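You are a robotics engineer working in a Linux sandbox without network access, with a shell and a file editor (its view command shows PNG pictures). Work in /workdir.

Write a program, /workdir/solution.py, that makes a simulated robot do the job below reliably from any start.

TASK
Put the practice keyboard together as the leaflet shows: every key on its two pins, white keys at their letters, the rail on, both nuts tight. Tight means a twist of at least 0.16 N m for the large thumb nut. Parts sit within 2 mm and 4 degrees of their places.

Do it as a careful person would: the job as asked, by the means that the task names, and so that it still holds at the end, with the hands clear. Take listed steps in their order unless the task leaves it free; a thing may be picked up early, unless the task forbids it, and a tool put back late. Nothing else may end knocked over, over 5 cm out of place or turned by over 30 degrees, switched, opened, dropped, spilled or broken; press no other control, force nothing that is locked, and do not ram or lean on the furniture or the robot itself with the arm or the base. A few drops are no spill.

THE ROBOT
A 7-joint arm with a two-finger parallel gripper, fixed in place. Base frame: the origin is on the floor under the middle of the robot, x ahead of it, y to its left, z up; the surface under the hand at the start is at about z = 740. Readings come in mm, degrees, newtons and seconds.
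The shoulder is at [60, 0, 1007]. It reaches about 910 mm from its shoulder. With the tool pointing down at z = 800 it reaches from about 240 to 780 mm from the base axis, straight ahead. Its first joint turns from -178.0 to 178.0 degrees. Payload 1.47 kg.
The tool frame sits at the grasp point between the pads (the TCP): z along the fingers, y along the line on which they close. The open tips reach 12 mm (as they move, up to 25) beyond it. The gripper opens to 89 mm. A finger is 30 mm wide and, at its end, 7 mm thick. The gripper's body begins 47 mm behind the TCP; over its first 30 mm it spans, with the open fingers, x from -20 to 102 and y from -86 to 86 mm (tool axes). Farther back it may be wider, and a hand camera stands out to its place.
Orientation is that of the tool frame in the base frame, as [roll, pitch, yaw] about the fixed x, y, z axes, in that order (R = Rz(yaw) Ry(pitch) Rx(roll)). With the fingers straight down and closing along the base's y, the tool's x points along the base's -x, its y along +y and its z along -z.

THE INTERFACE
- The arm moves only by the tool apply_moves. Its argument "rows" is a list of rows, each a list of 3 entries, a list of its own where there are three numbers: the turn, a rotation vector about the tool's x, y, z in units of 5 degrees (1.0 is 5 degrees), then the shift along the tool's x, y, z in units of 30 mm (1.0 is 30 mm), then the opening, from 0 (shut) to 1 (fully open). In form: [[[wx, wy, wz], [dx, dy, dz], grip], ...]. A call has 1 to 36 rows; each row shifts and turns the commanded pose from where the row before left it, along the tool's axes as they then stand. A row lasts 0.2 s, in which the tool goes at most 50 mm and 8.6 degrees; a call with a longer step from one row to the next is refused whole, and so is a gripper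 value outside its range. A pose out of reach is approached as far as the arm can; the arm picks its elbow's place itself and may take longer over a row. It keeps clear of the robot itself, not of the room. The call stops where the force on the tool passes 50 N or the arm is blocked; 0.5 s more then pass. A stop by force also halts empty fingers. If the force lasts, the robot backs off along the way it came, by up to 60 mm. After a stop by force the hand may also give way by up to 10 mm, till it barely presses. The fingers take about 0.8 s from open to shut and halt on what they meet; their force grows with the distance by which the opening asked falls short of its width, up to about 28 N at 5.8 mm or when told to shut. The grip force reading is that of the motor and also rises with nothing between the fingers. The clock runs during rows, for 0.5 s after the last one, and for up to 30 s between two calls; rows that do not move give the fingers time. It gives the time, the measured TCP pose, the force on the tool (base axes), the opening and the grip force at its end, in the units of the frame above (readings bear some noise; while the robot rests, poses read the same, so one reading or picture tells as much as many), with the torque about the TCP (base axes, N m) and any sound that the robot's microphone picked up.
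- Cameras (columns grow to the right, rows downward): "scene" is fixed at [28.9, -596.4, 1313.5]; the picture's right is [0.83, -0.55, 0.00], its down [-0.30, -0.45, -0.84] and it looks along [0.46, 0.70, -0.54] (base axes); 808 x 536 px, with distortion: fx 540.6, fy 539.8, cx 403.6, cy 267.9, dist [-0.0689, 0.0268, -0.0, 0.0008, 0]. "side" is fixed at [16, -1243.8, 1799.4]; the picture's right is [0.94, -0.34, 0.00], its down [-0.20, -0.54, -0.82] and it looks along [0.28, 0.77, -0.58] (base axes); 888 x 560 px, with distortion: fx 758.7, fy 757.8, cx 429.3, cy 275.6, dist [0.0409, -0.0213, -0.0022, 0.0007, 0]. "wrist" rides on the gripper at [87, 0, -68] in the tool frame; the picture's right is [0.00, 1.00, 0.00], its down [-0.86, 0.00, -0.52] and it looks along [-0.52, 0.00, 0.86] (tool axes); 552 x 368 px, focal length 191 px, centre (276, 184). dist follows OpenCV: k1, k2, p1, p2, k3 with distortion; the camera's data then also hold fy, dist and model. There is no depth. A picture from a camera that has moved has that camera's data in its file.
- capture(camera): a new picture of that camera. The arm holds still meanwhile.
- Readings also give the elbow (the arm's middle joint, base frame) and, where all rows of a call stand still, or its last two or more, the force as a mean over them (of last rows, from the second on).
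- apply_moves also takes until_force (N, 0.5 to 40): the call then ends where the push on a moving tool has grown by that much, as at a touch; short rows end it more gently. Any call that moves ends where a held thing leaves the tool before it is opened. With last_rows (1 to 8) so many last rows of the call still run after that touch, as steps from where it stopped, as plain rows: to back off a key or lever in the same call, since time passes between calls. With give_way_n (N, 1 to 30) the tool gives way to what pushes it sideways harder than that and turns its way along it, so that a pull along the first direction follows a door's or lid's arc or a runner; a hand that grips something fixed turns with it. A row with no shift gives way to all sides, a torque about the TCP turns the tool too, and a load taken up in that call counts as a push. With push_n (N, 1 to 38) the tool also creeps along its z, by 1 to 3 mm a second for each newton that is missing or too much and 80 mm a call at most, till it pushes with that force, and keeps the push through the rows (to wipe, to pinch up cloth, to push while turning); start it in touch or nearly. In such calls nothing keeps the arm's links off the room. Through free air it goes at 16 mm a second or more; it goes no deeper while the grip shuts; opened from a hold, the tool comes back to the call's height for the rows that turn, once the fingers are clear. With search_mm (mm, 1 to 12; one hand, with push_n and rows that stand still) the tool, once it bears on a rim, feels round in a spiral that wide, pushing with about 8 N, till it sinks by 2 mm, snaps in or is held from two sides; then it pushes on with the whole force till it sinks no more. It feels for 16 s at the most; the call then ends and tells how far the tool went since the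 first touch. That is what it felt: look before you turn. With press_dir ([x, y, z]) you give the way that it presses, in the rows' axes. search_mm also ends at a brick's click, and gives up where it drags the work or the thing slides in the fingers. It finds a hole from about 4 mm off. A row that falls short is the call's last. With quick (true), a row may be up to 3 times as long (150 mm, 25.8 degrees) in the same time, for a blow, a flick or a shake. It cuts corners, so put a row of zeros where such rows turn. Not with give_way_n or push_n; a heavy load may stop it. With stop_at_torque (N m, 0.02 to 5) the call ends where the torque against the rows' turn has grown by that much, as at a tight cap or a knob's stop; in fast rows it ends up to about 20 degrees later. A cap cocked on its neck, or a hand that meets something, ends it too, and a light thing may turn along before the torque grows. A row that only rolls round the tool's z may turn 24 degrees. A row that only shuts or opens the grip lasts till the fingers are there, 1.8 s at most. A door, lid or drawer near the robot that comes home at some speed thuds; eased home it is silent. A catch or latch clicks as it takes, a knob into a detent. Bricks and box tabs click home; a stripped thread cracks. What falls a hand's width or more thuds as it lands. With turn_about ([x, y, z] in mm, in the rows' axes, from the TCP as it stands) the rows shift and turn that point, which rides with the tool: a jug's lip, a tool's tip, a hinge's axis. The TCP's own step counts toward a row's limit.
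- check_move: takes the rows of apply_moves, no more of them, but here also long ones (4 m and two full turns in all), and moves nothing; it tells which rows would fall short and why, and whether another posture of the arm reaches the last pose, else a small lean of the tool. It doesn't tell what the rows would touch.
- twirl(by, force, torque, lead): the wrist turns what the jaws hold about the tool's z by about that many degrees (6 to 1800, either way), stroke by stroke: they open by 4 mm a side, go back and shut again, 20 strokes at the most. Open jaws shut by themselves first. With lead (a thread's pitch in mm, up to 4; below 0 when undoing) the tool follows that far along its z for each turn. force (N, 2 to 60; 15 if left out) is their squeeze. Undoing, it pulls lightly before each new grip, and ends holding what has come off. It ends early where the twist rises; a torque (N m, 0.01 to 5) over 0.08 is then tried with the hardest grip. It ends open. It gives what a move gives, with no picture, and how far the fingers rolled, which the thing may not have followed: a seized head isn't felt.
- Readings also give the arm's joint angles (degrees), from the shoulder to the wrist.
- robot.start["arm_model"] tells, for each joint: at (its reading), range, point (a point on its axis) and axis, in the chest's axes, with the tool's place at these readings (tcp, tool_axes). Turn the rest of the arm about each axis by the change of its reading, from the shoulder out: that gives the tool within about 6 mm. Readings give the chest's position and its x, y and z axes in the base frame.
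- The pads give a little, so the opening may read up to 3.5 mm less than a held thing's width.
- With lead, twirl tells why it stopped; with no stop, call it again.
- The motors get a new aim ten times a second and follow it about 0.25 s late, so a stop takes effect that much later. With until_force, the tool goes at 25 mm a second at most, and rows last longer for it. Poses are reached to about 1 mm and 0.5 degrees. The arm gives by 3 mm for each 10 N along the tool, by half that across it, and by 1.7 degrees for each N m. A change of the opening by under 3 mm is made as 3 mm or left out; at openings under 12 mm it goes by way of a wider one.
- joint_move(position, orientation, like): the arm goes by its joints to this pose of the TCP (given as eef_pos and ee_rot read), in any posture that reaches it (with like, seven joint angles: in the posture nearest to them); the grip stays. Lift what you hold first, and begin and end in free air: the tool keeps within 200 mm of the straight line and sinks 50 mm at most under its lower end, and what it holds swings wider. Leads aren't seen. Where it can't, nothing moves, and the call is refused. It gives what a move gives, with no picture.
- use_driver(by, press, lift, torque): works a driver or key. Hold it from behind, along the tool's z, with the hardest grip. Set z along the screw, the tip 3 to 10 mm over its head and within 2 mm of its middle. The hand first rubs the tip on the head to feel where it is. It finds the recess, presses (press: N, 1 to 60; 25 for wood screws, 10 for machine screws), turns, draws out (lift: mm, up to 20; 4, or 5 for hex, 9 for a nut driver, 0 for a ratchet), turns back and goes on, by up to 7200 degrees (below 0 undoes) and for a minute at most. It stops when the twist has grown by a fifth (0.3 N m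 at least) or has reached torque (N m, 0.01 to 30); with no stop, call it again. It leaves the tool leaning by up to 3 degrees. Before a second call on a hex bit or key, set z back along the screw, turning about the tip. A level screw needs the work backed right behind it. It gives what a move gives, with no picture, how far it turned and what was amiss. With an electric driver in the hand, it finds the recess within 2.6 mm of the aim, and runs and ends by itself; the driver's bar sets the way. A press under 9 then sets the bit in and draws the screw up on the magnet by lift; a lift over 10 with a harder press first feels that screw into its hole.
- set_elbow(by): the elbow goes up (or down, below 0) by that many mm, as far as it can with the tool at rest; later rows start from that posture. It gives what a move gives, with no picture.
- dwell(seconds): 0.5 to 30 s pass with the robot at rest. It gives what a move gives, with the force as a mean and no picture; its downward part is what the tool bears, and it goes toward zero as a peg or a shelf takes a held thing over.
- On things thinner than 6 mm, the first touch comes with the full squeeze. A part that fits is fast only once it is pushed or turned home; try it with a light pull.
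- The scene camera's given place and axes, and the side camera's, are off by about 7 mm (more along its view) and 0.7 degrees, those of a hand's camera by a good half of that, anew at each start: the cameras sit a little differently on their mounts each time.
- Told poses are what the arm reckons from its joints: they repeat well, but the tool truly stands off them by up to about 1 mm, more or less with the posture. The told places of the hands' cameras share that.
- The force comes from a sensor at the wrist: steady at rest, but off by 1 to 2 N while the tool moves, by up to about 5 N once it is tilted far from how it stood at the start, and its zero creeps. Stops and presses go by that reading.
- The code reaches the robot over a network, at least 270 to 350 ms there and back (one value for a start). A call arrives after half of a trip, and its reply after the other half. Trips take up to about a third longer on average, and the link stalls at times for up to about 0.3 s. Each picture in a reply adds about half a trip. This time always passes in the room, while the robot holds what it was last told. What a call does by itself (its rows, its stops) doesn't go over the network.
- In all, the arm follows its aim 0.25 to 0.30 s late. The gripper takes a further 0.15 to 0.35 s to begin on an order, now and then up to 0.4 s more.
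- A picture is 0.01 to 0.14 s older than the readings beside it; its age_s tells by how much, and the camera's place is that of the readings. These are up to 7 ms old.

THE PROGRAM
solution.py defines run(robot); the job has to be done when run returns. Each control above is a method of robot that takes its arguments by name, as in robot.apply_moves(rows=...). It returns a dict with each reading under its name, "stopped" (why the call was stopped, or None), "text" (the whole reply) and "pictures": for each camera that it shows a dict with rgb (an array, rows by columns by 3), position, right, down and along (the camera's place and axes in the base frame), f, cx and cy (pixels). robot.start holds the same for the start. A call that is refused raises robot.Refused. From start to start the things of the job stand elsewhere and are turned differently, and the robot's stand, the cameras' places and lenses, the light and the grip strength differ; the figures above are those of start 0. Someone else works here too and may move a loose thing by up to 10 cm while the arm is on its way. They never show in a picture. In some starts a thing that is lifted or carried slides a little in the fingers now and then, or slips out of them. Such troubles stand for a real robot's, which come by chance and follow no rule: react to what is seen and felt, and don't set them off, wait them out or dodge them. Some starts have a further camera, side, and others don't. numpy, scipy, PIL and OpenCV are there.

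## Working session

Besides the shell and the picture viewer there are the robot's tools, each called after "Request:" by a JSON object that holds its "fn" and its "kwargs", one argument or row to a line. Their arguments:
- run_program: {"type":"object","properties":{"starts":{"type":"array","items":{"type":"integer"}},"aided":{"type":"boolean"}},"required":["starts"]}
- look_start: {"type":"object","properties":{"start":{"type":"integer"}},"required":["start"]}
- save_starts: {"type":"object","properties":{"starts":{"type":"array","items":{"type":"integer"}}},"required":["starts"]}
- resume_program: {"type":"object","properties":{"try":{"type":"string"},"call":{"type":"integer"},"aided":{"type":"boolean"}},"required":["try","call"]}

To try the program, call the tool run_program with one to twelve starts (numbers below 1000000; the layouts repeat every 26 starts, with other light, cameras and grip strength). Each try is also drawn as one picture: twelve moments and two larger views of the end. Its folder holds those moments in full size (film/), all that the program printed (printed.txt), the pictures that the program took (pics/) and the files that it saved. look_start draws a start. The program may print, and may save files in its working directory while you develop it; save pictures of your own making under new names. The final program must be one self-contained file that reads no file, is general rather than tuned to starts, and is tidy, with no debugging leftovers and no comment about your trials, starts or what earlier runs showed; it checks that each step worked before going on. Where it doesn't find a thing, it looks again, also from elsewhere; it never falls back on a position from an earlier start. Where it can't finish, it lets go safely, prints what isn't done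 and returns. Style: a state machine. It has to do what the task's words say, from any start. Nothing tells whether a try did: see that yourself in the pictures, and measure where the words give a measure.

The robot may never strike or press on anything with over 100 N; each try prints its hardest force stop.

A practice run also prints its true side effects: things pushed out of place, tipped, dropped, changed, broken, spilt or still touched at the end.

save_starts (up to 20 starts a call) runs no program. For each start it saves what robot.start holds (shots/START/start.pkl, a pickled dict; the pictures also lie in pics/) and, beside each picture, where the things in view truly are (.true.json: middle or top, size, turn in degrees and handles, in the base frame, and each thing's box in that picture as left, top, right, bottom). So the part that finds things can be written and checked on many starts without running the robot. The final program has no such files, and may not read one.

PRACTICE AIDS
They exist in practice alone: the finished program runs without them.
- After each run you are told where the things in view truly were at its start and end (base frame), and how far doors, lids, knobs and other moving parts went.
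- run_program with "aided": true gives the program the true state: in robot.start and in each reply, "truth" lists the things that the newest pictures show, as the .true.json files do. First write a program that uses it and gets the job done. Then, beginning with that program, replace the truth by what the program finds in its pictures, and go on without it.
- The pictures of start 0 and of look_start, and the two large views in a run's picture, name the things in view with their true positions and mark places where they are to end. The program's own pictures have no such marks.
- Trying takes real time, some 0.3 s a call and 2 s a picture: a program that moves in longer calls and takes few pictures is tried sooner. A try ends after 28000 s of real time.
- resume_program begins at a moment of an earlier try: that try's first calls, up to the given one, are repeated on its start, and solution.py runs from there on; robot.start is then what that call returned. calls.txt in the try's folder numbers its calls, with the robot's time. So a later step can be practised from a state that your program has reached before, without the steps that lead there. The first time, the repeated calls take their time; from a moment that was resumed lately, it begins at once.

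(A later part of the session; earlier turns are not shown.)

View /workdir/v/a.png

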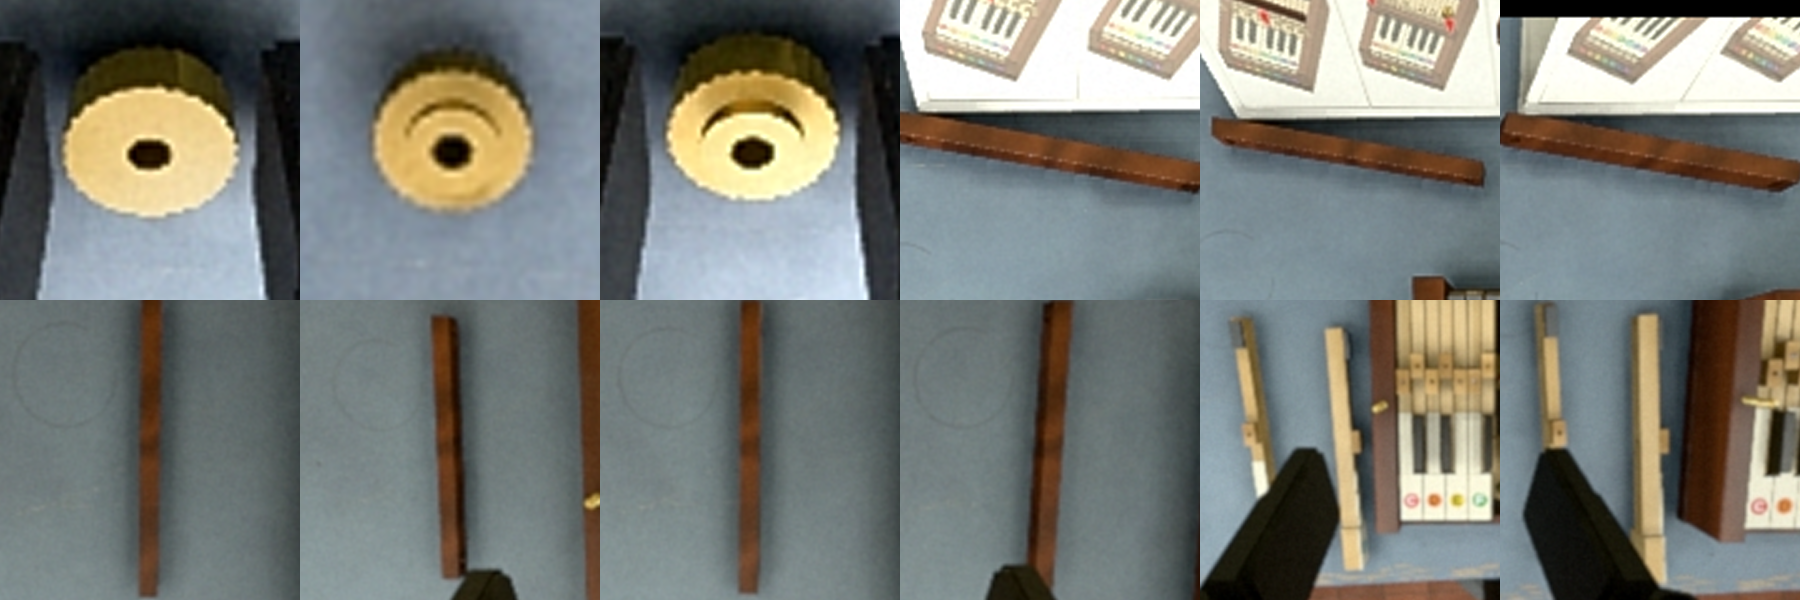

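```bash
cd /workdir/dev; ls; wc -l src/*; cat src/a_geometry.py src/b_models.py
```

```text
ba.py
base.py
cal.pkl
cams0.pkl
cams_frame.pkl
col.pkl
dbg.py
e1.py
e2.py
ed.py
efit.py
ex1.py
ex2.py
ex3.py
geo.py
kin.py
kp.pkl
lay.py
lib.py
m1.py
m2.py
mk.sh
n1.py
n2.py
n3.py
n_head.py
names.py
res.py
sheet.py
smoke.py
src
src_011
story.py
summ.py
t1.py
t10.py
t2.py
t3.py
t4.py
t5.py
t6.py
t7.py
t8.py
t9.py
u1.py
u2.py
u3.py
u4.py
u5.py
u6.py
u7.py
w1.py
w10.py
w2.py
w3.py
w4.py
w5.py
w6.py
w7.py
w8.py
w9.py
x1.py
y1.py
y2.py
y3.py
y4.py
   89 src/a_geometry.py
  173 src/b_models.py
  299 src/c_view.py
  171 src/d_arm.py
  237 src/e_plan.py
  322 src/f_job.py
 1291 total
"""Puts the practice keyboard together: black keys, white keys, the stop rail and the two thumb nuts.

Everything is found with the wrist camera. Parts are spotted by their colours and then measured by fitting
the edges of a model to the picture. Lengths are in mm and angles in degrees; poses are 4 x 4 matrices.
"""
import math
from collections import Counter
from dataclasses import dataclass
from enum import Enum, auto
from functools import cached_property, lru_cache
from itertools import product

import cv2
import numpy as np
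from scipy.spatial.transform import Rotation

# ---------------------------------------------------------------------------------------------- geometry

X, Y, Z = np.eye(3)
TABLE_Z = 740.0


def pose(position=(0, 0, 0), axes=np.eye(3)):
    result = np.eye(4)
    result[:3, :3], result[:3, 3] = axes, position
    return result


def shift(x=0.0, y=0.0, z=0.0):
    return pose((x, y, z))


def turn(axis, degrees):
    return pose(axes=Rotation.from_rotvec(np.multiply(axis, degrees), degrees=True).as_matrix())


def twist(step):
    """The pose for a shift and a rotation vector, given as six numbers."""
    return pose(step[:3], Rotation.from_rotvec(step[3:], degrees=True).as_matrix())


def between(a, b):
    """The shift and the rotation vector that lead from pose a to pose b, in a's axes."""
    step = inverse(a) @ b
    return np.r_[step[:3, 3], Rotation.from_matrix(step[:3, :3]).as_rotvec(degrees=True)]


def inverse(p):
    return pose(-p[:3, :3].T @ p[:3, 3], p[:3, :3].T)


def place(p, points):
    return np.asarray(points, float) @ p[:3, :3].T + p[:3, 3]


def heading(p):
    return math.degrees(math.atan2(p[1, 0], p[0, 0]))


def lean(p):
    return math.degrees(math.acos(min(1.0, abs(p[2, 2]))))


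def wrap(degrees):
    return (degrees + 180) % 360 - 180


def on_table(x, y, degrees=0.0):
    return shift(x, y, TABLE_Z) @ turn(Z, degrees)


def flat(p):
    """The nearest pose that stands level on the table."""
    return on_table(*p[:2, 3], heading(p))


def raised(p, height):
    return shift(z=height) @ p


def grid(xs, ys, zs):
    return np.array([(x, y, z) for x in np.atleast_1d(xs) for y in np.atleast_1d(ys) for z in np.atleast_1d(zs)], float)


def corners(box):
    return grid(*zip(*box))


DOWN = turn(X, 180)


# ------------------------------------------------------------------------------------------------ models
# In the frame and in a key, x runs from the front to the back, y to the left and z up from the underside.
# A key's origin lies under its balance hole. The rail lies along its own x.

RED, GREEN, BLUE = np.eye(3)
GREY = np.ones(3) / 3
ALWAYS, FACING, OUTLINE = 0, 1, -1
TABLE, WOOD, SHADE, IVORY, BLACK, LEAD, MAHOGANY, FELT, BRASS = (1 << bit for bit in range(9))


@dataclass(eq=False)
class Model:
    """edges: rows of point, tangent, outward normal, the colour in which the inside is brighter, and when it shows.
    patches: groups of points, each with the colours expected there; a search starts from the first point.
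    boxes: the solid, each box as its lowest and highest corner. turns: the headings that look different."""
    edges: np.ndarray
    patches: list
    boxes: list
    turns: float = 360.0

    @cached_property
    def core(self):
        """Points along the middle of the boxes."""
        return np.vstack([grid(np.arange(low[0], high[0], 8), (low[1] + high[1]) / 2, (low[2] + high[2]) / 2)
                          for low, high in self.boxes])


def line(a, b, outward, colour, count, shows=ALWAYS):
    a, b = np.array(a, float), np.array(b, float)
    points = a + np.outer((np.arange(count) + 0.5) / count, b - a)
    return np.c_[points, np.tile(np.r_[(b - a) / np.linalg.norm(b - a), outward, colour, shows], (count, 1))]


def ring(centre, radius, colour, count=12, shows=ALWAYS):
    angles = (np.arange(count) + 0.5) * 2 * np.pi / count
    outward = np.c_[np.cos(angles), np.sin(angles), np.zeros(count)]
    return np.c_[centre + radius * outward, np.cross(Z, outward), outward, np.tile(np.r_[colour, shows], (count, 1))]


def sides(front, back, half, z, colour, count, middle=0.0, shows=ALWAYS):
    return np.vstack([line((front, middle + s * half, z), (back, middle + s * half, z), s * Y, colour, count, shows)
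                      for s in (1, -1)])


def across(x, half, z, outward, colour, count, middle=0.0, shows=ALWAYS):
    return line((x, middle - half, z), (x, middle + half, z), outward * X, colour, count, shows)


@dataclass(frozen=True)
class Seat:
    """Where a key belongs: its balance pin, and its front pin."""
    letter: str
    x: float
    y: float
    front_x: float
    front_y: float


SHARP = "black"
BLACK_SEATS = [Seat(SHARP, 27.5, y, -66.5, y) for y in (61.1, 32.9, -8.39, -35.25, -62.11)]
WHITE_SEATS = [Seat(letter, 11.5, y, -110.5, 70.5 - 23.5 * i)
               for i, (letter, y) in enumerate(zip("CDEFGAB", (75.2, 47.0, 18.8, 5.04, -21.82, -48.68, -75.54)))]
HEAD_OFFSET = {seat.letter: seat.front_y - seat.y for seat in WHITE_SEATS}
LETTER_HUE = dict(C=(-8, 21), D=(26, 12), E=(54, 15), F=(128, 38), G=(191, 22), A=(230, 16), B=(280, 32))
DISC_X = -123.6
KEY_WIDTH = 12.4
KEY_REST = 27.5
PIN_TOP = 59.0
CHEEK_TOP = 51.0
STUD_X, STUD_Y, STUD_TOP = -11.6, 96.1, 77.0
RAIL_LENGTH, RAIL_WIDTH, RAIL_HEIGHT = 216.0, 15.0, 14.0
NUT_RADIUS, NUT_HEIGHT, NUT_BORE, NUT_LEAD = 12.5, 12.0, 6.0, 1.0


def frame_model():
    seats = BLACK_SEATS + WHITE_SEATS
    edges = [ring((s.front_x, s.front_y, 19.06), 6.07, -RED) for s in seats]
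    edges += [ring((s.x, s.y, 27.23), 5.05, -GREEN) for s in seats]
    for front, back, z in ((-124.2, -53.1, 17.0), (1.5, 37.1, 25.5)):
        edges += [across(front, 75, z, -1, GREEN, 24), across(back, 75, z, 1, GREEN, 24)]
    edges += [across(135.7, 75, 25.6, 1, GREEN - RED, 24), across(-146.5, 75, 33.2, -1, RED - BLUE, 24, shows=OUTLINE)]
    edges.append(sides(-138, 138, 107.6, CHEEK_TOP, RED - BLUE, 40, shows=OUTLINE))
    for s in (1, -1):
        edges += [across(end * 146.6, 8, CHEEK_TOP, end, RED - BLUE, 6, s * 96, OUTLINE) for end in (1, -1)]
    row = np.linspace(-60, 60, 7)
    patches = [(grid(122, np.roll(row, 4), 27), FELT), (grid(-89, row, 18), WOOD | IVORY | SHADE),
               (grid((-20, 70), row, 10), MAHOGANY | BLACK),
               (grid(np.linspace(-130, 130, 6), 96, CHEEK_TOP), MAHOGANY),
               (grid(np.linspace(-130, 130, 6), -96, CHEEK_TOP), MAHOGANY)]
    boxes = [((-146, 85, 0), (146, 107, 51)), ((-146, -107, 0), (146, -85, 51)),
             ((-146, -85, 0), (-140, 85, 33)), ((138, -85, 0), (146, 85, 33))]
    boxes += [((STUD_X - 3, y - 3, 51), (STUD_X + 3, y + 3, STUD_TOP)) for y in (STUD_Y, -STUD_Y)]
    return Model(np.vstack(edges), patches, boxes)


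def assembly_model(frame, parts):
    """The frame with the parts on it, given as (pose, model) pairs. Keys hide its felt, so it is spotted by its cheeks."""
    edges, boxes = [frame.edges], list(frame.boxes)
    for at, model in parts:
        points, tangents, normals, looks = np.hsplit(model.edges, [3, 6, 9])
        edges.append(np.c_[place(at, points), tangents @ at[:3, :3].T, normals @ at[:3, :3].T, looks])
        boxes += [np.sort(place(at, box), axis=0) for box in model.boxes]
    length = np.roll(np.linspace(-138, 138, 7), 4)
    patches = [(grid(length, s * 96, CHEEK_TOP), MAHOGANY) for s in (1, -1)]
    patches += [(grid(length, (-135, 135), 30), ~MAHOGANY)]
    patches += [(grid(s * np.array([162, 170]), (-96, 96), 40), ~MAHOGANY) for s in (1, -1)]
    return Model(np.vstack(edges), patches, boxes)


def key_model(letter):
    half = KEY_WIDTH / 2
    lead, tail = (76.4, 110) if letter == SHARP else (92.5, 126)
    edges = [sides(17, lead - 4, half, 18, RED, 20), sides(-11, 11, half - 0.1, 26.8, RED, 6),
             ring((0, 0, 26.8), 2.0, -RED), across(lead, 4, 18, -1, BLUE - RED, 8, shows=FACING),
             across(lead, 4, 23, -1, BLUE - RED, 8, shows=OUTLINE)]
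    boxes = [((-12, -5.5, 0), (12, 5.5, 26)), ((lead + 1, -5, 0), (tail - 4, 5, 22))]
    patches = [(np.vstack([(40, 0, 18), grid(np.linspace(22, lead - 7, 5), (-2.5, 2.5), 18)]), WOOD),
               (grid(lead + np.array([4, 15, 26]), (-1.5, 1.5), 23), LEAD)]
    if letter == SHARP:
        edges += [sides(-46, -17, half, 18, RED, 8), across(-50, 3.5, 18, 1, -RED, 8, shows=FACING),
                  across(-50, 3.5, 31, 1, -RED, 8, shows=OUTLINE)]
        boxes += [((-110, -5.5, 0), (tail, 5.5, 17)), ((-108, -4.5, 0), (-51, 4.5, 30))]
        patches += [(grid((-38, -29, -20), (-2, 2), 18), WOOD),
                    (grid((-54, -64, -75), (-1.5, 1.5), 31), BLACK | LEAD),
                    (grid((-86, -95, -104), (-1.5, 1.5), 31), BLACK | LEAD)]
    else:
        head = HEAD_OFFSET[letter]
        edges += [sides(-92, -34, half, 19.5, GREEN, 16), across(-32.4, 4, 19.5, 1, BLUE, 8),
                  sides(-143, -97, 11.3, 19.5, GREEN, 12, head), across(-145.5, 9, 19.5, -1, GREEN, 6, head),
                  ring((DISC_X, head, 19.5), 7.8, -1.5 * GREY)]
        boxes += [((-96, -5.5, 0), (tail, 5.5, 17)), ((-144, head - 10.5, 0), (-96, head + 10.5, 18.5))]
        patches += [(grid(np.linspace(-90, -36, 5), (-2.5, 2.5), 19.5), IVORY),
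                    (grid((-141, -136, -108, -101), (head - 3, head + 3), 19.5), IVORY)]
    return Model(np.vstack(edges), patches, boxes)


def rail_model():
    end, half, top = RAIL_LENGTH / 2, RAIL_WIDTH / 2, RAIL_HEIGHT
    edges = [sides(2 - end, end - 2, half, top, RED - BLUE, 30, shows=OUTLINE)]
    edges.append(sides(2 - end, end - 2, half, 0, RED - BLUE, 15, shows=FACING))
    for s in (1, -1):
        edges += [ring((s * STUD_Y, 0, top), 3.5, -2 * RED), across(s * end, 6, top, s, RED - BLUE, 5, shows=OUTLINE),
                  across(s * end, 6, 0, s, RED - BLUE, 5, shows=FACING)]
    patches = [(grid((0, -20, 20, -40, 40), (0, -3, 3), top), MAHOGANY)]
    patches += [(grid(s * np.array([60, 75, 88, 104]), (-3, 3), top), MAHOGANY) for s in (1, -1)]
    patches += [(grid(np.linspace(-95, 95, 8), s * 22, top / 2), TABLE | WOOD | IVORY) for s in (1, -1)]
    patches += [(grid(s * np.array([118, 124]), (-3, 3), top / 2), ~MAHOGANY) for s in (1, -1)]
    return Model(np.vstack(edges), patches, [((1 - end, 0.6 - half, 0.3), (end - 1, half - 0.6, top - 0.6))], 180.0)


def nut_model():
    top = (0, 0, NUT_HEIGHT)
    edges = [ring(top, NUT_RADIUS, RED - BLUE, 28, OUTLINE), ring(top, NUT_RADIUS, RED, 14, FACING), ring(top, 2.95, -RED, 16)]
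    patches = [(ring(top, 8, RED)[:, :3], BRASS | WOOD),
               (ring((0, 0, NUT_HEIGHT / 2), 22, RED)[:, :3], ~(BRASS | WOOD | SHADE))]
    return Model(np.vstack(edges), patches, [((-8, -8, 0.5), (8, 8, NUT_HEIGHT - 0.5))], 1.0)


def leaflet_model():
    """The leaflet leans back on its foot. Its origin is the middle of its lower edge."""
    half, row = 211, np.roll(np.linspace(-195, 195, 13), 7)
    patches = [(grid(2, row, 5), IVORY), (grid(-12, row, 0), ~IVORY)]
    for s in (1, -1):
        patches += [(grid(2, s * np.array([190, 197, 204]), 5), IVORY), (grid(0, s * np.array([220, 227, 234]), 0), TABLE)]
    boxes = [((0.36 * z, -half - 6, z), (190, half + 6, z + 30)) for z in range(0, 300, 30)]
    return Model(across(0, half - 5, 0, -1, RED, 40), patches, boxes)


FRAME, LEAFLET = frame_model(), leaflet_model()
RAIL, NUT = "rail", "nut"
MODELS = {RAIL: rail_model(), NUT: nut_model(), **{letter: key_model(letter) for letter in [SHARP, *HEAD_OFFSET]}}
```

```bash
cd /workdir/dev; cat src/c_view.py
```

```text
# ------------------------------------------------------------------------------------------------ vision

NOMINAL_MOUNT = shift(86.54, 0, -67.8) @ turn(Y, -31.136) @ turn(Z, 90)


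def hand_boxes(opening):
    """The fingers, their links and the gripper's body, in the tool's axes."""
    inner, tip = opening / 2, 25.5 - 13 * max(0.0, (opening - 30) / 59) ** 2
    right = [((-14, inner + 0.5, tip - 45), (14, inner + 8, tip)), ((-11, inner + 2, tip - 45), (11, inner + 15, tip - 10)),
             ((-14, inner + 3, tip - 60), (14, inner + 21, tip - 36)), ((-14, inner + 3, -60), (14, inner + 32, tip - 55)),
             ((-14, inner + 3, -70), (14, inner + 60, tip - 70))]
    left = [((x0, -y1, z0), (x1, -y0, z1)) for (x0, y0, z0), (x1, y1, z1) in right]
    return right + left + [((-40, -55, -80), (38, 55, -50))]


class View:
    """A picture of the wrist camera, with the pose of the tool and the camera's place on it."""

    def __init__(self, picture, tool, opening, mount):
        self.rgb = picture["rgb"].astype(np.float32)
        self.focal, self.centre = picture["f"], np.array([picture["cx"], picture["cy"]]) - 0.5
        self.tool, self.opening, self.chances = tool, opening, {}
        self.remount(mount)

    def remount(self, mount):
        self.camera = self.tool @ mount
        self.eye = self.camera[:3, 3]
        self.clear = np.zeros(self.rgb.shape[:2], bool)
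        self.clear[3:-3, 3:-3] = True
        self.clear &= ~self.silhouette(self.tool, hand_boxes(self.opening))

    @cached_property
    def colours(self):
        """For each pixel, the kinds of surface that it may show. The table, which is the bluest thing, sets the scale."""
        sample = self.rgb[self.clear & (self.rgb.sum(2) > 150)][::7] + 1
        blueness = np.log(sample[:, 2] / sample[:, 0])
        table = np.median(sample[np.abs(blueness - np.percentile(blueness, 95) + 0.06) < 0.1], axis=0)
        red, light, blue = np.log((self.rgb + 4) / (table + 3)).transpose(2, 0, 1)
        red, blue = red - light, blue - light
        kinds = {TABLE: (abs(red + 0.04) < 0.1) & (blue > -0.09) & (abs(light + 0.3) < 0.7),
                 WOOD: (abs(red - 0.27) < 0.14) & (abs(blue + 0.46) < 0.23) & (light > -0.2),
                 SHADE: (abs(red - 0.3) < 0.16) & (blue < -1.3 * red) & (light <= 0.1),
                 IVORY: (abs(red - 0.11) < 0.1) & (blue > -0.26) & (light > 0.3),
                 BLACK: light < -1.0,
                 LEAD: (abs(red - 0.15) < 0.1) & (blue > -0.3) & (light < 0.25),
                 MAHOGANY: (red > 0.25) & (blue > -1.7 * red) & (light < 0),
                 FELT: (red < -0.22) & (blue < -0.3),
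                 BRASS: (abs(red - 0.32) < 0.12) & (blue < -0.65) & (light > -0.5)}
        return sum(mask * kind for kind, mask in kinds.items()).astype(np.int16)

    def chance(self, kinds):
        """For each pixel: 1 where it shows one of these kinds of surface, 0 where not, and a half where it is hidden."""
        if kinds not in self.chances:
            self.chances[kinds] = np.where(self.clear, (self.colours & kinds) != 0, 0.5).astype(np.float32)
        return self.chances[kinds]

    def project(self, points):
        local = (points - self.eye) @ self.camera[:3, :3]
        return self.focal * local[..., :2] / np.maximum(local[..., 2:], 1.0) + self.centre

    def on_level(self, pixels, z):
        """The points at height z that show at these pixels."""
        rays = np.c_[(pixels - self.centre) / self.focal, np.ones(len(pixels))] @ self.camera[:3, :3].T
        return self.eye + rays * ((z - self.eye[2]) / np.minimum(rays[:, 2], -1e-3))[:, None]

    def silhouette(self, at, boxes):
        mask = np.zeros(self.rgb.shape[:2], np.uint8)
        for box in boxes:
            cv2.fillConvexPoly(mask, cv2.convexHull(self.project(place(at, corners(box))).round().astype(np.int32)), 1)
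        return mask > 0

    def lookup(self, image, points):
        """The values of an image that has the picture's size, where these points show."""
        pixels = self.project(points).round().astype(int)
        return image[np.clip(pixels[..., 1], 0, image.shape[0] - 1), np.clip(pixels[..., 0], 0, image.shape[1] - 1)]

    def sees(self, points, solids=()):
        """Which points are in the picture, and hidden neither by the hand nor by the (pose, model) pairs given."""
        seen = self.lookup(self.clear, points)
        for at, model in solids:
            local = place(inverse(at), points)
            rays = place(inverse(at), self.eye) - local
            rays[np.abs(rays) < 1e-9] = 1e-9
            for low, high in model.boxes:
                a, b = (low - local) / rays, (high - local) / rays
                enter, leave = np.minimum(a, b).max(1), np.maximum(a, b).min(1)
                seen &= (leave <= np.maximum(enter, 0)) | (enter >= 1)
        return seen

    def find_edges(self, at, edges, reach, solids):
        """Looks for the edges across their expected places. Gives which are in view, which were found, where, and
        their normals in the picture."""
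        points = place(at, edges[:, :3])
        tangent, outward = edges[:, 3:6] @ at[:3, :3].T, edges[:, 6:9] @ at[:3, :3].T
        facing = np.sign(((self.eye - points) * outward).sum(1))
        seen = self.sees(points, solids) & (edges[:, 12] * facing >= 0)
        pixels = self.project(points)
        along = self.project(points + 0.1 * tangent) - pixels
        along /= np.linalg.norm(along, axis=1, keepdims=True) + 1e-12
        normal = np.c_[-along[:, 1], along[:, 0]]
        normal *= np.sign(((self.project(points + 0.1 * outward) - pixels) * normal).sum(1, keepdims=True))
        steps = np.arange(-reach - 1.5, reach + 1.51, 0.25)
        probes = (pixels[:, None, None] + steps[:, None, None] * normal[:, None, None]
                  + np.array([[-1.0], [0.0], [1.0]]) * along[:, None, None]).reshape(len(edges), -1, 2).astype(np.float32)
        colours = cv2.remap(self.rgb, probes, None, cv2.INTER_LINEAR).reshape(len(edges), len(steps), 3, 3).mean(2)
        profile = (colours * edges[:, None, 9:12]).sum(2)
        drop, steps = (profile[:, :-6] + profile[:, 1:-5] - profile[:, 5:-1] - profile[:, 6:]) / 2, steps[3:-3]
        best = np.argmax((drop * np.exp(-0.35 * (steps / reach) ** 2))[:, 1:-1], axis=1) + 1
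        before, peak, after = (drop[np.arange(len(edges)), best + i] for i in (-1, 0, 1))
        offset = steps[best] + np.clip((before - after) / np.minimum(before - 2 * peak + after, -1e-6), -2, 2) / 8
        found = seen & (peak > 7) & (np.abs(offset) < reach)
        return seen, found, pixels + offset[:, None] * normal, normal


@dataclass
class Fit:
    """match is the share of the edges in view that lie where they should; lengthwise is that share among those that
    tell the model's place along its x."""
    at: np.ndarray
    mount: np.ndarray
    match: float
    lengthwise: float
    count: int


def fit(views, model, at, spread, reaches=(4, 2.5, 1.5), solids=(), mount=None, mount_spread=(0,) * 6):
    """Moves a model from its expected pose till its edges lie on those in the views. spread tells how far it may
    be off along and about its own axes; the same goes for the camera's mount, if that is to be found as well."""
    spread = np.maximum(np.r_[spread, mount_spread], 1e-4)
    moved = np.zeros(12)
    for reach in reaches:
        now = at @ twist(moved[:6])
        found = [view.find_edges(now, model.edges, reach, [(now, model), *solids]) for view in views]
        for _ in range(4):
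            slopes, errors = [], []
            for view, (_, ok, target, normal) in zip(views, found):
                relative = inverse(view.camera) @ at @ twist(moved[:6])
                points, normal = model.edges[ok, :3], normal[ok]
                local = place(relative, points)
                ray = local[:, :2] / local[:, 2:]
                errors.append(((view.focal * ray + view.centre - target[ok]) * normal).sum(1))
                slope = np.c_[normal, -(normal * ray).sum(1)] * view.focal / local[:, 2:]
                own = slope @ relative[:3, :3]
                slopes.append(np.c_[own, np.radians(np.cross(points, own)), -slope, -np.radians(np.cross(local, slope))])
            slopes, errors = np.vstack(slopes), np.concatenate(errors)
            weights = 1 / (1 + (3 * errors / reach) ** 2) / 0.6 ** 2
            moved -= np.linalg.solve(slopes.T @ (slopes * weights[:, None]) + np.diag(spread ** -2),
                                     slopes.T @ (weights * errors) + moved / spread ** 2)
            if mount is not None:
                for view in views:
                    view.remount(mount @ twist(moved[6:]))
    seen, good = (np.concatenate([result[i] for result in found]) for i in (0, 1))
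    good[good] = np.abs(errors) < 0.8
    ends = seen & np.tile(np.abs(model.edges[:, 6]) > 0.7, len(views))
    return Fit(at @ twist(moved[:6]), None if mount is None else mount @ twist(moved[6:]),
               good.sum() / max(seen.sum(), 1), good[ends].sum() / max(ends.sum(), 1), good.sum())


def colour_score(view, model, poses):
    """How well the colours fit the model at each of these poses, from 0 to 1."""
    shares = [view.lookup(view.chance(kinds), points @ poses[:, :3, :3].transpose(0, 2, 1) + poses[:, None, :3, 3]).mean(1)
              for points, kinds in model.patches]
    return (np.mean(shares, axis=0) + np.min(shares, axis=0)) / 2


def search(view, model, base=on_table(0, 0), least=0.66, most=14, headings=None):
    """The poses at which the model may lie in the view, best first. base gives its height and which side is up."""
    anchor = place(base, model.patches[0][0][0])
    seeds = view.on_level(np.argwhere(view.chance(model.patches[0][1]) == 1)[:, ::-1], anchor[2])
    seeds = seeds[np.linalg.norm(seeds[:, :2] - view.eye[:2], axis=1) < 1.7 * (view.eye[2] - anchor[2])]
    seeds = np.unique((seeds * (1, 1, 0) / 3).round(), axis=0) * 3
    found = []
    for angle in np.arange(*(headings or (0, model.turns)), 2.5):
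        turned, spots = turn(Z, angle) @ shift(-anchor[0], -anchor[1]) @ base, seeds
        for points, kinds in model.patches[::-1]:
            probes = place(turned, points[len(points) // 4::len(points) // 2])
            spots = spots[view.lookup(view.chance(kinds), probes + spots[:, None]).any(1)]
        found.append(np.tile(turned, (len(spots), 1, 1)))
        found[-1][:, :3, 3] += spots
    poses = np.concatenate(found)
    scores = colour_score(view, model, poses)
    best = []
    while len(best) < most and len(scores) and scores.max() >= least:
        top = poses[scores.argmax()]
        offsets = np.abs((poses[:, :3, 3] - top[:3, 3]) @ top[:3, :3])
        alike = (offsets < (24, 14, 14)).all(1) & (poses[:, :3, 0] @ top[:3, 0] > 0.95)
        ties = poses[alike & (scores > scores.max() - 0.03)]
        best.append(pose(ties[:, :3, 3].mean(0), Rotation.from_matrix(ties[:, :3, :3]).mean().as_matrix()))
        poses, scores = poses[~alike], scores[~alike]
    return best


def find_frame(view, model, headings=None, solids=()):
    """The frame's pose in a view, or None."""
    fits = []
    for at, x in product(search(view, model, most=3, headings=headings), (0, -18, 18, -36, 36)):
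        rough = fit([view], model, at @ shift(x), (10, 8, 3, 0.3, 0.3, 4), (9, 5), solids)
        fits.append(fit([view], model, rough.at, (4, 4, 3, 0.3, 0.3, 1), (5, 3, 1.5), solids))
    best = max(fits, key=lambda found: found.match, default=None)
    return flat(best.at) if best and best.match > 0.6 else None


def find_leaflet(view):
    fits = [fit([view], LEAFLET, at, (6, 0, 0, 0, 0, 2), (6, 3, 1.5)) for at in search(view, LEAFLET, most=3, least=0.8)]
    return next((found.at for found in fits if found.match > 0.8 and found.count > 15), None)


def find_held(view, model, expected):
    """Fits a part that lies between the fingers, where it may have slid or tipped."""
    fits = []
    for x, z, pitch in product((0, -8, 8), (0, -5), (0, -5, 5, -12, 12)):
        start = expected @ shift(x, 0, z) @ turn(Y, pitch)
        fits.append(fit([view], model, start, (4, 0.5, 2, 0.5, 2, 0.5 * (model.turns > 1)), (8, 6, 4, 2.5, 1.5)))
        if min(fits[-1].match, fits[-1].lengthwise) > 0.8:
            return fits[-1]
    return max(fits, key=lambda found: found.match + found.lengthwise - 0.004 * np.abs(between(expected, found.at)).sum())


def letter_misfit(view, at, letter, solids=()):
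    """How far the hue of the disc on the key at this pose is from that letter's; 1 is still fine. None if hidden."""
    head = HEAD_OFFSET[letter]
    disc = place(at, np.vstack([ring((DISC_X, head, 19.5), radius, RED, 16)[:, :3] for radius in (3, 4.5, 6)]))
    ivory = place(at, grid((-110, -106, -102), head + np.array([-4, 0, 4]), 19.5))
    disc, ivory = (view.lookup(view.rgb, points[view.sees(points, solids)]) for points in (disc, ivory))
    if len(disc) < 32 or len(ivory) < 5:
        return None
    tint = disc[np.argsort(disc.min(1))[:len(disc) // 3]].mean(0) / (np.median(ivory, axis=0) + 1)
    hue, saturation, _ = cv2.cvtColor(tint.astype(np.float32)[None, None], cv2.COLOR_RGB2HSV)[0, 0]
    return abs(wrap(hue - LETTER_HUE[letter][0])) / LETTER_HUE[letter][1] + 2 * (saturation < 0.1)


def read_letter(view, at, spread, solids):
    """Tries each white key at about this pose. Gives the letter that fits by its outline and hue, or None, and the fit."""
    fits = {letter: fit([view], MODELS[letter], at, spread, solids=solids) for letter in HEAD_OFFSET}
    order = sorted(fits, key=lambda letter: -fits[letter].match)
    for letter in order:
        misfit = letter_misfit(view, fits[letter].at, letter, solids)
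        if misfit is not None and misfit < 1 and fits[letter].match > fits[order[0]].match - 0.04:
            return letter, fits[letter]
    return None, fits[order[0]]


@dataclass(eq=False)
class Part:
    """A loose part as last seen. A white key whose letter has not been read has no name."""
    name: str
    at: np.ndarray
    trust: float = 0.0

    @property
    def model(self):
        return MODELS[self.name or "D"]

    @property
    def solid(self):
        return self.at, self.model

    @property
    def play(self):
        """How far it may be off along and about its axes when it is looked at again."""
        return np.array([4, 4, 0, 0, 0, 3 * (self.name != NUT)])

    def overlaps(self, other):
        return (distance_to(other.solid, place(self.at, self.model.core)) < 2).mean() > 0.25


def distance_to(solid, points):
    at, model = solid
    local = place(inverse(at), points)
    return np.min([np.linalg.norm(local - np.clip(local, low, high), axis=1) for low, high in model.boxes], axis=0)


def distinct(parts):
    """Of parts that take up the same room, only the most trusted one is real."""
    kept = []
    for part in sorted(parts, key=lambda p: -p.trust):
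        if not any(part.overlaps(other) for other in kept):
            kept.append(part)
    return kept


def find_parts(view, frame):
    """What may be keys, the rail and nuts on the table in a view."""
    parts, solids = [], [(frame, FRAME)]
    for kind in (SHARP, "D", RAIL, NUT):
        spread = np.array([4, 3, 0, 0, 0, 3 * (kind != NUT)])
        for at in search(view, MODELS[kind]):
            if (np.abs(place(inverse(frame), at[:3, 3])[:2]) < (160, 110)).all():
                continue
            if kind == "D":
                name, found = read_letter(view, at, spread, solids)
            else:
                name, found = kind, fit([view], MODELS[kind], at, spread, solids=solids)
            score = colour_score(view, MODELS[name or kind], found.at[None])[0]
            if score > 0.72 and found.match > 0.45 and view.sees(place(found.at, MODELS[kind].core), solids).mean() > 0.4:
                parts.append(Part(name, found.at, 2 * score + found.match + 0.3 * bool(name)))
    return parts
```

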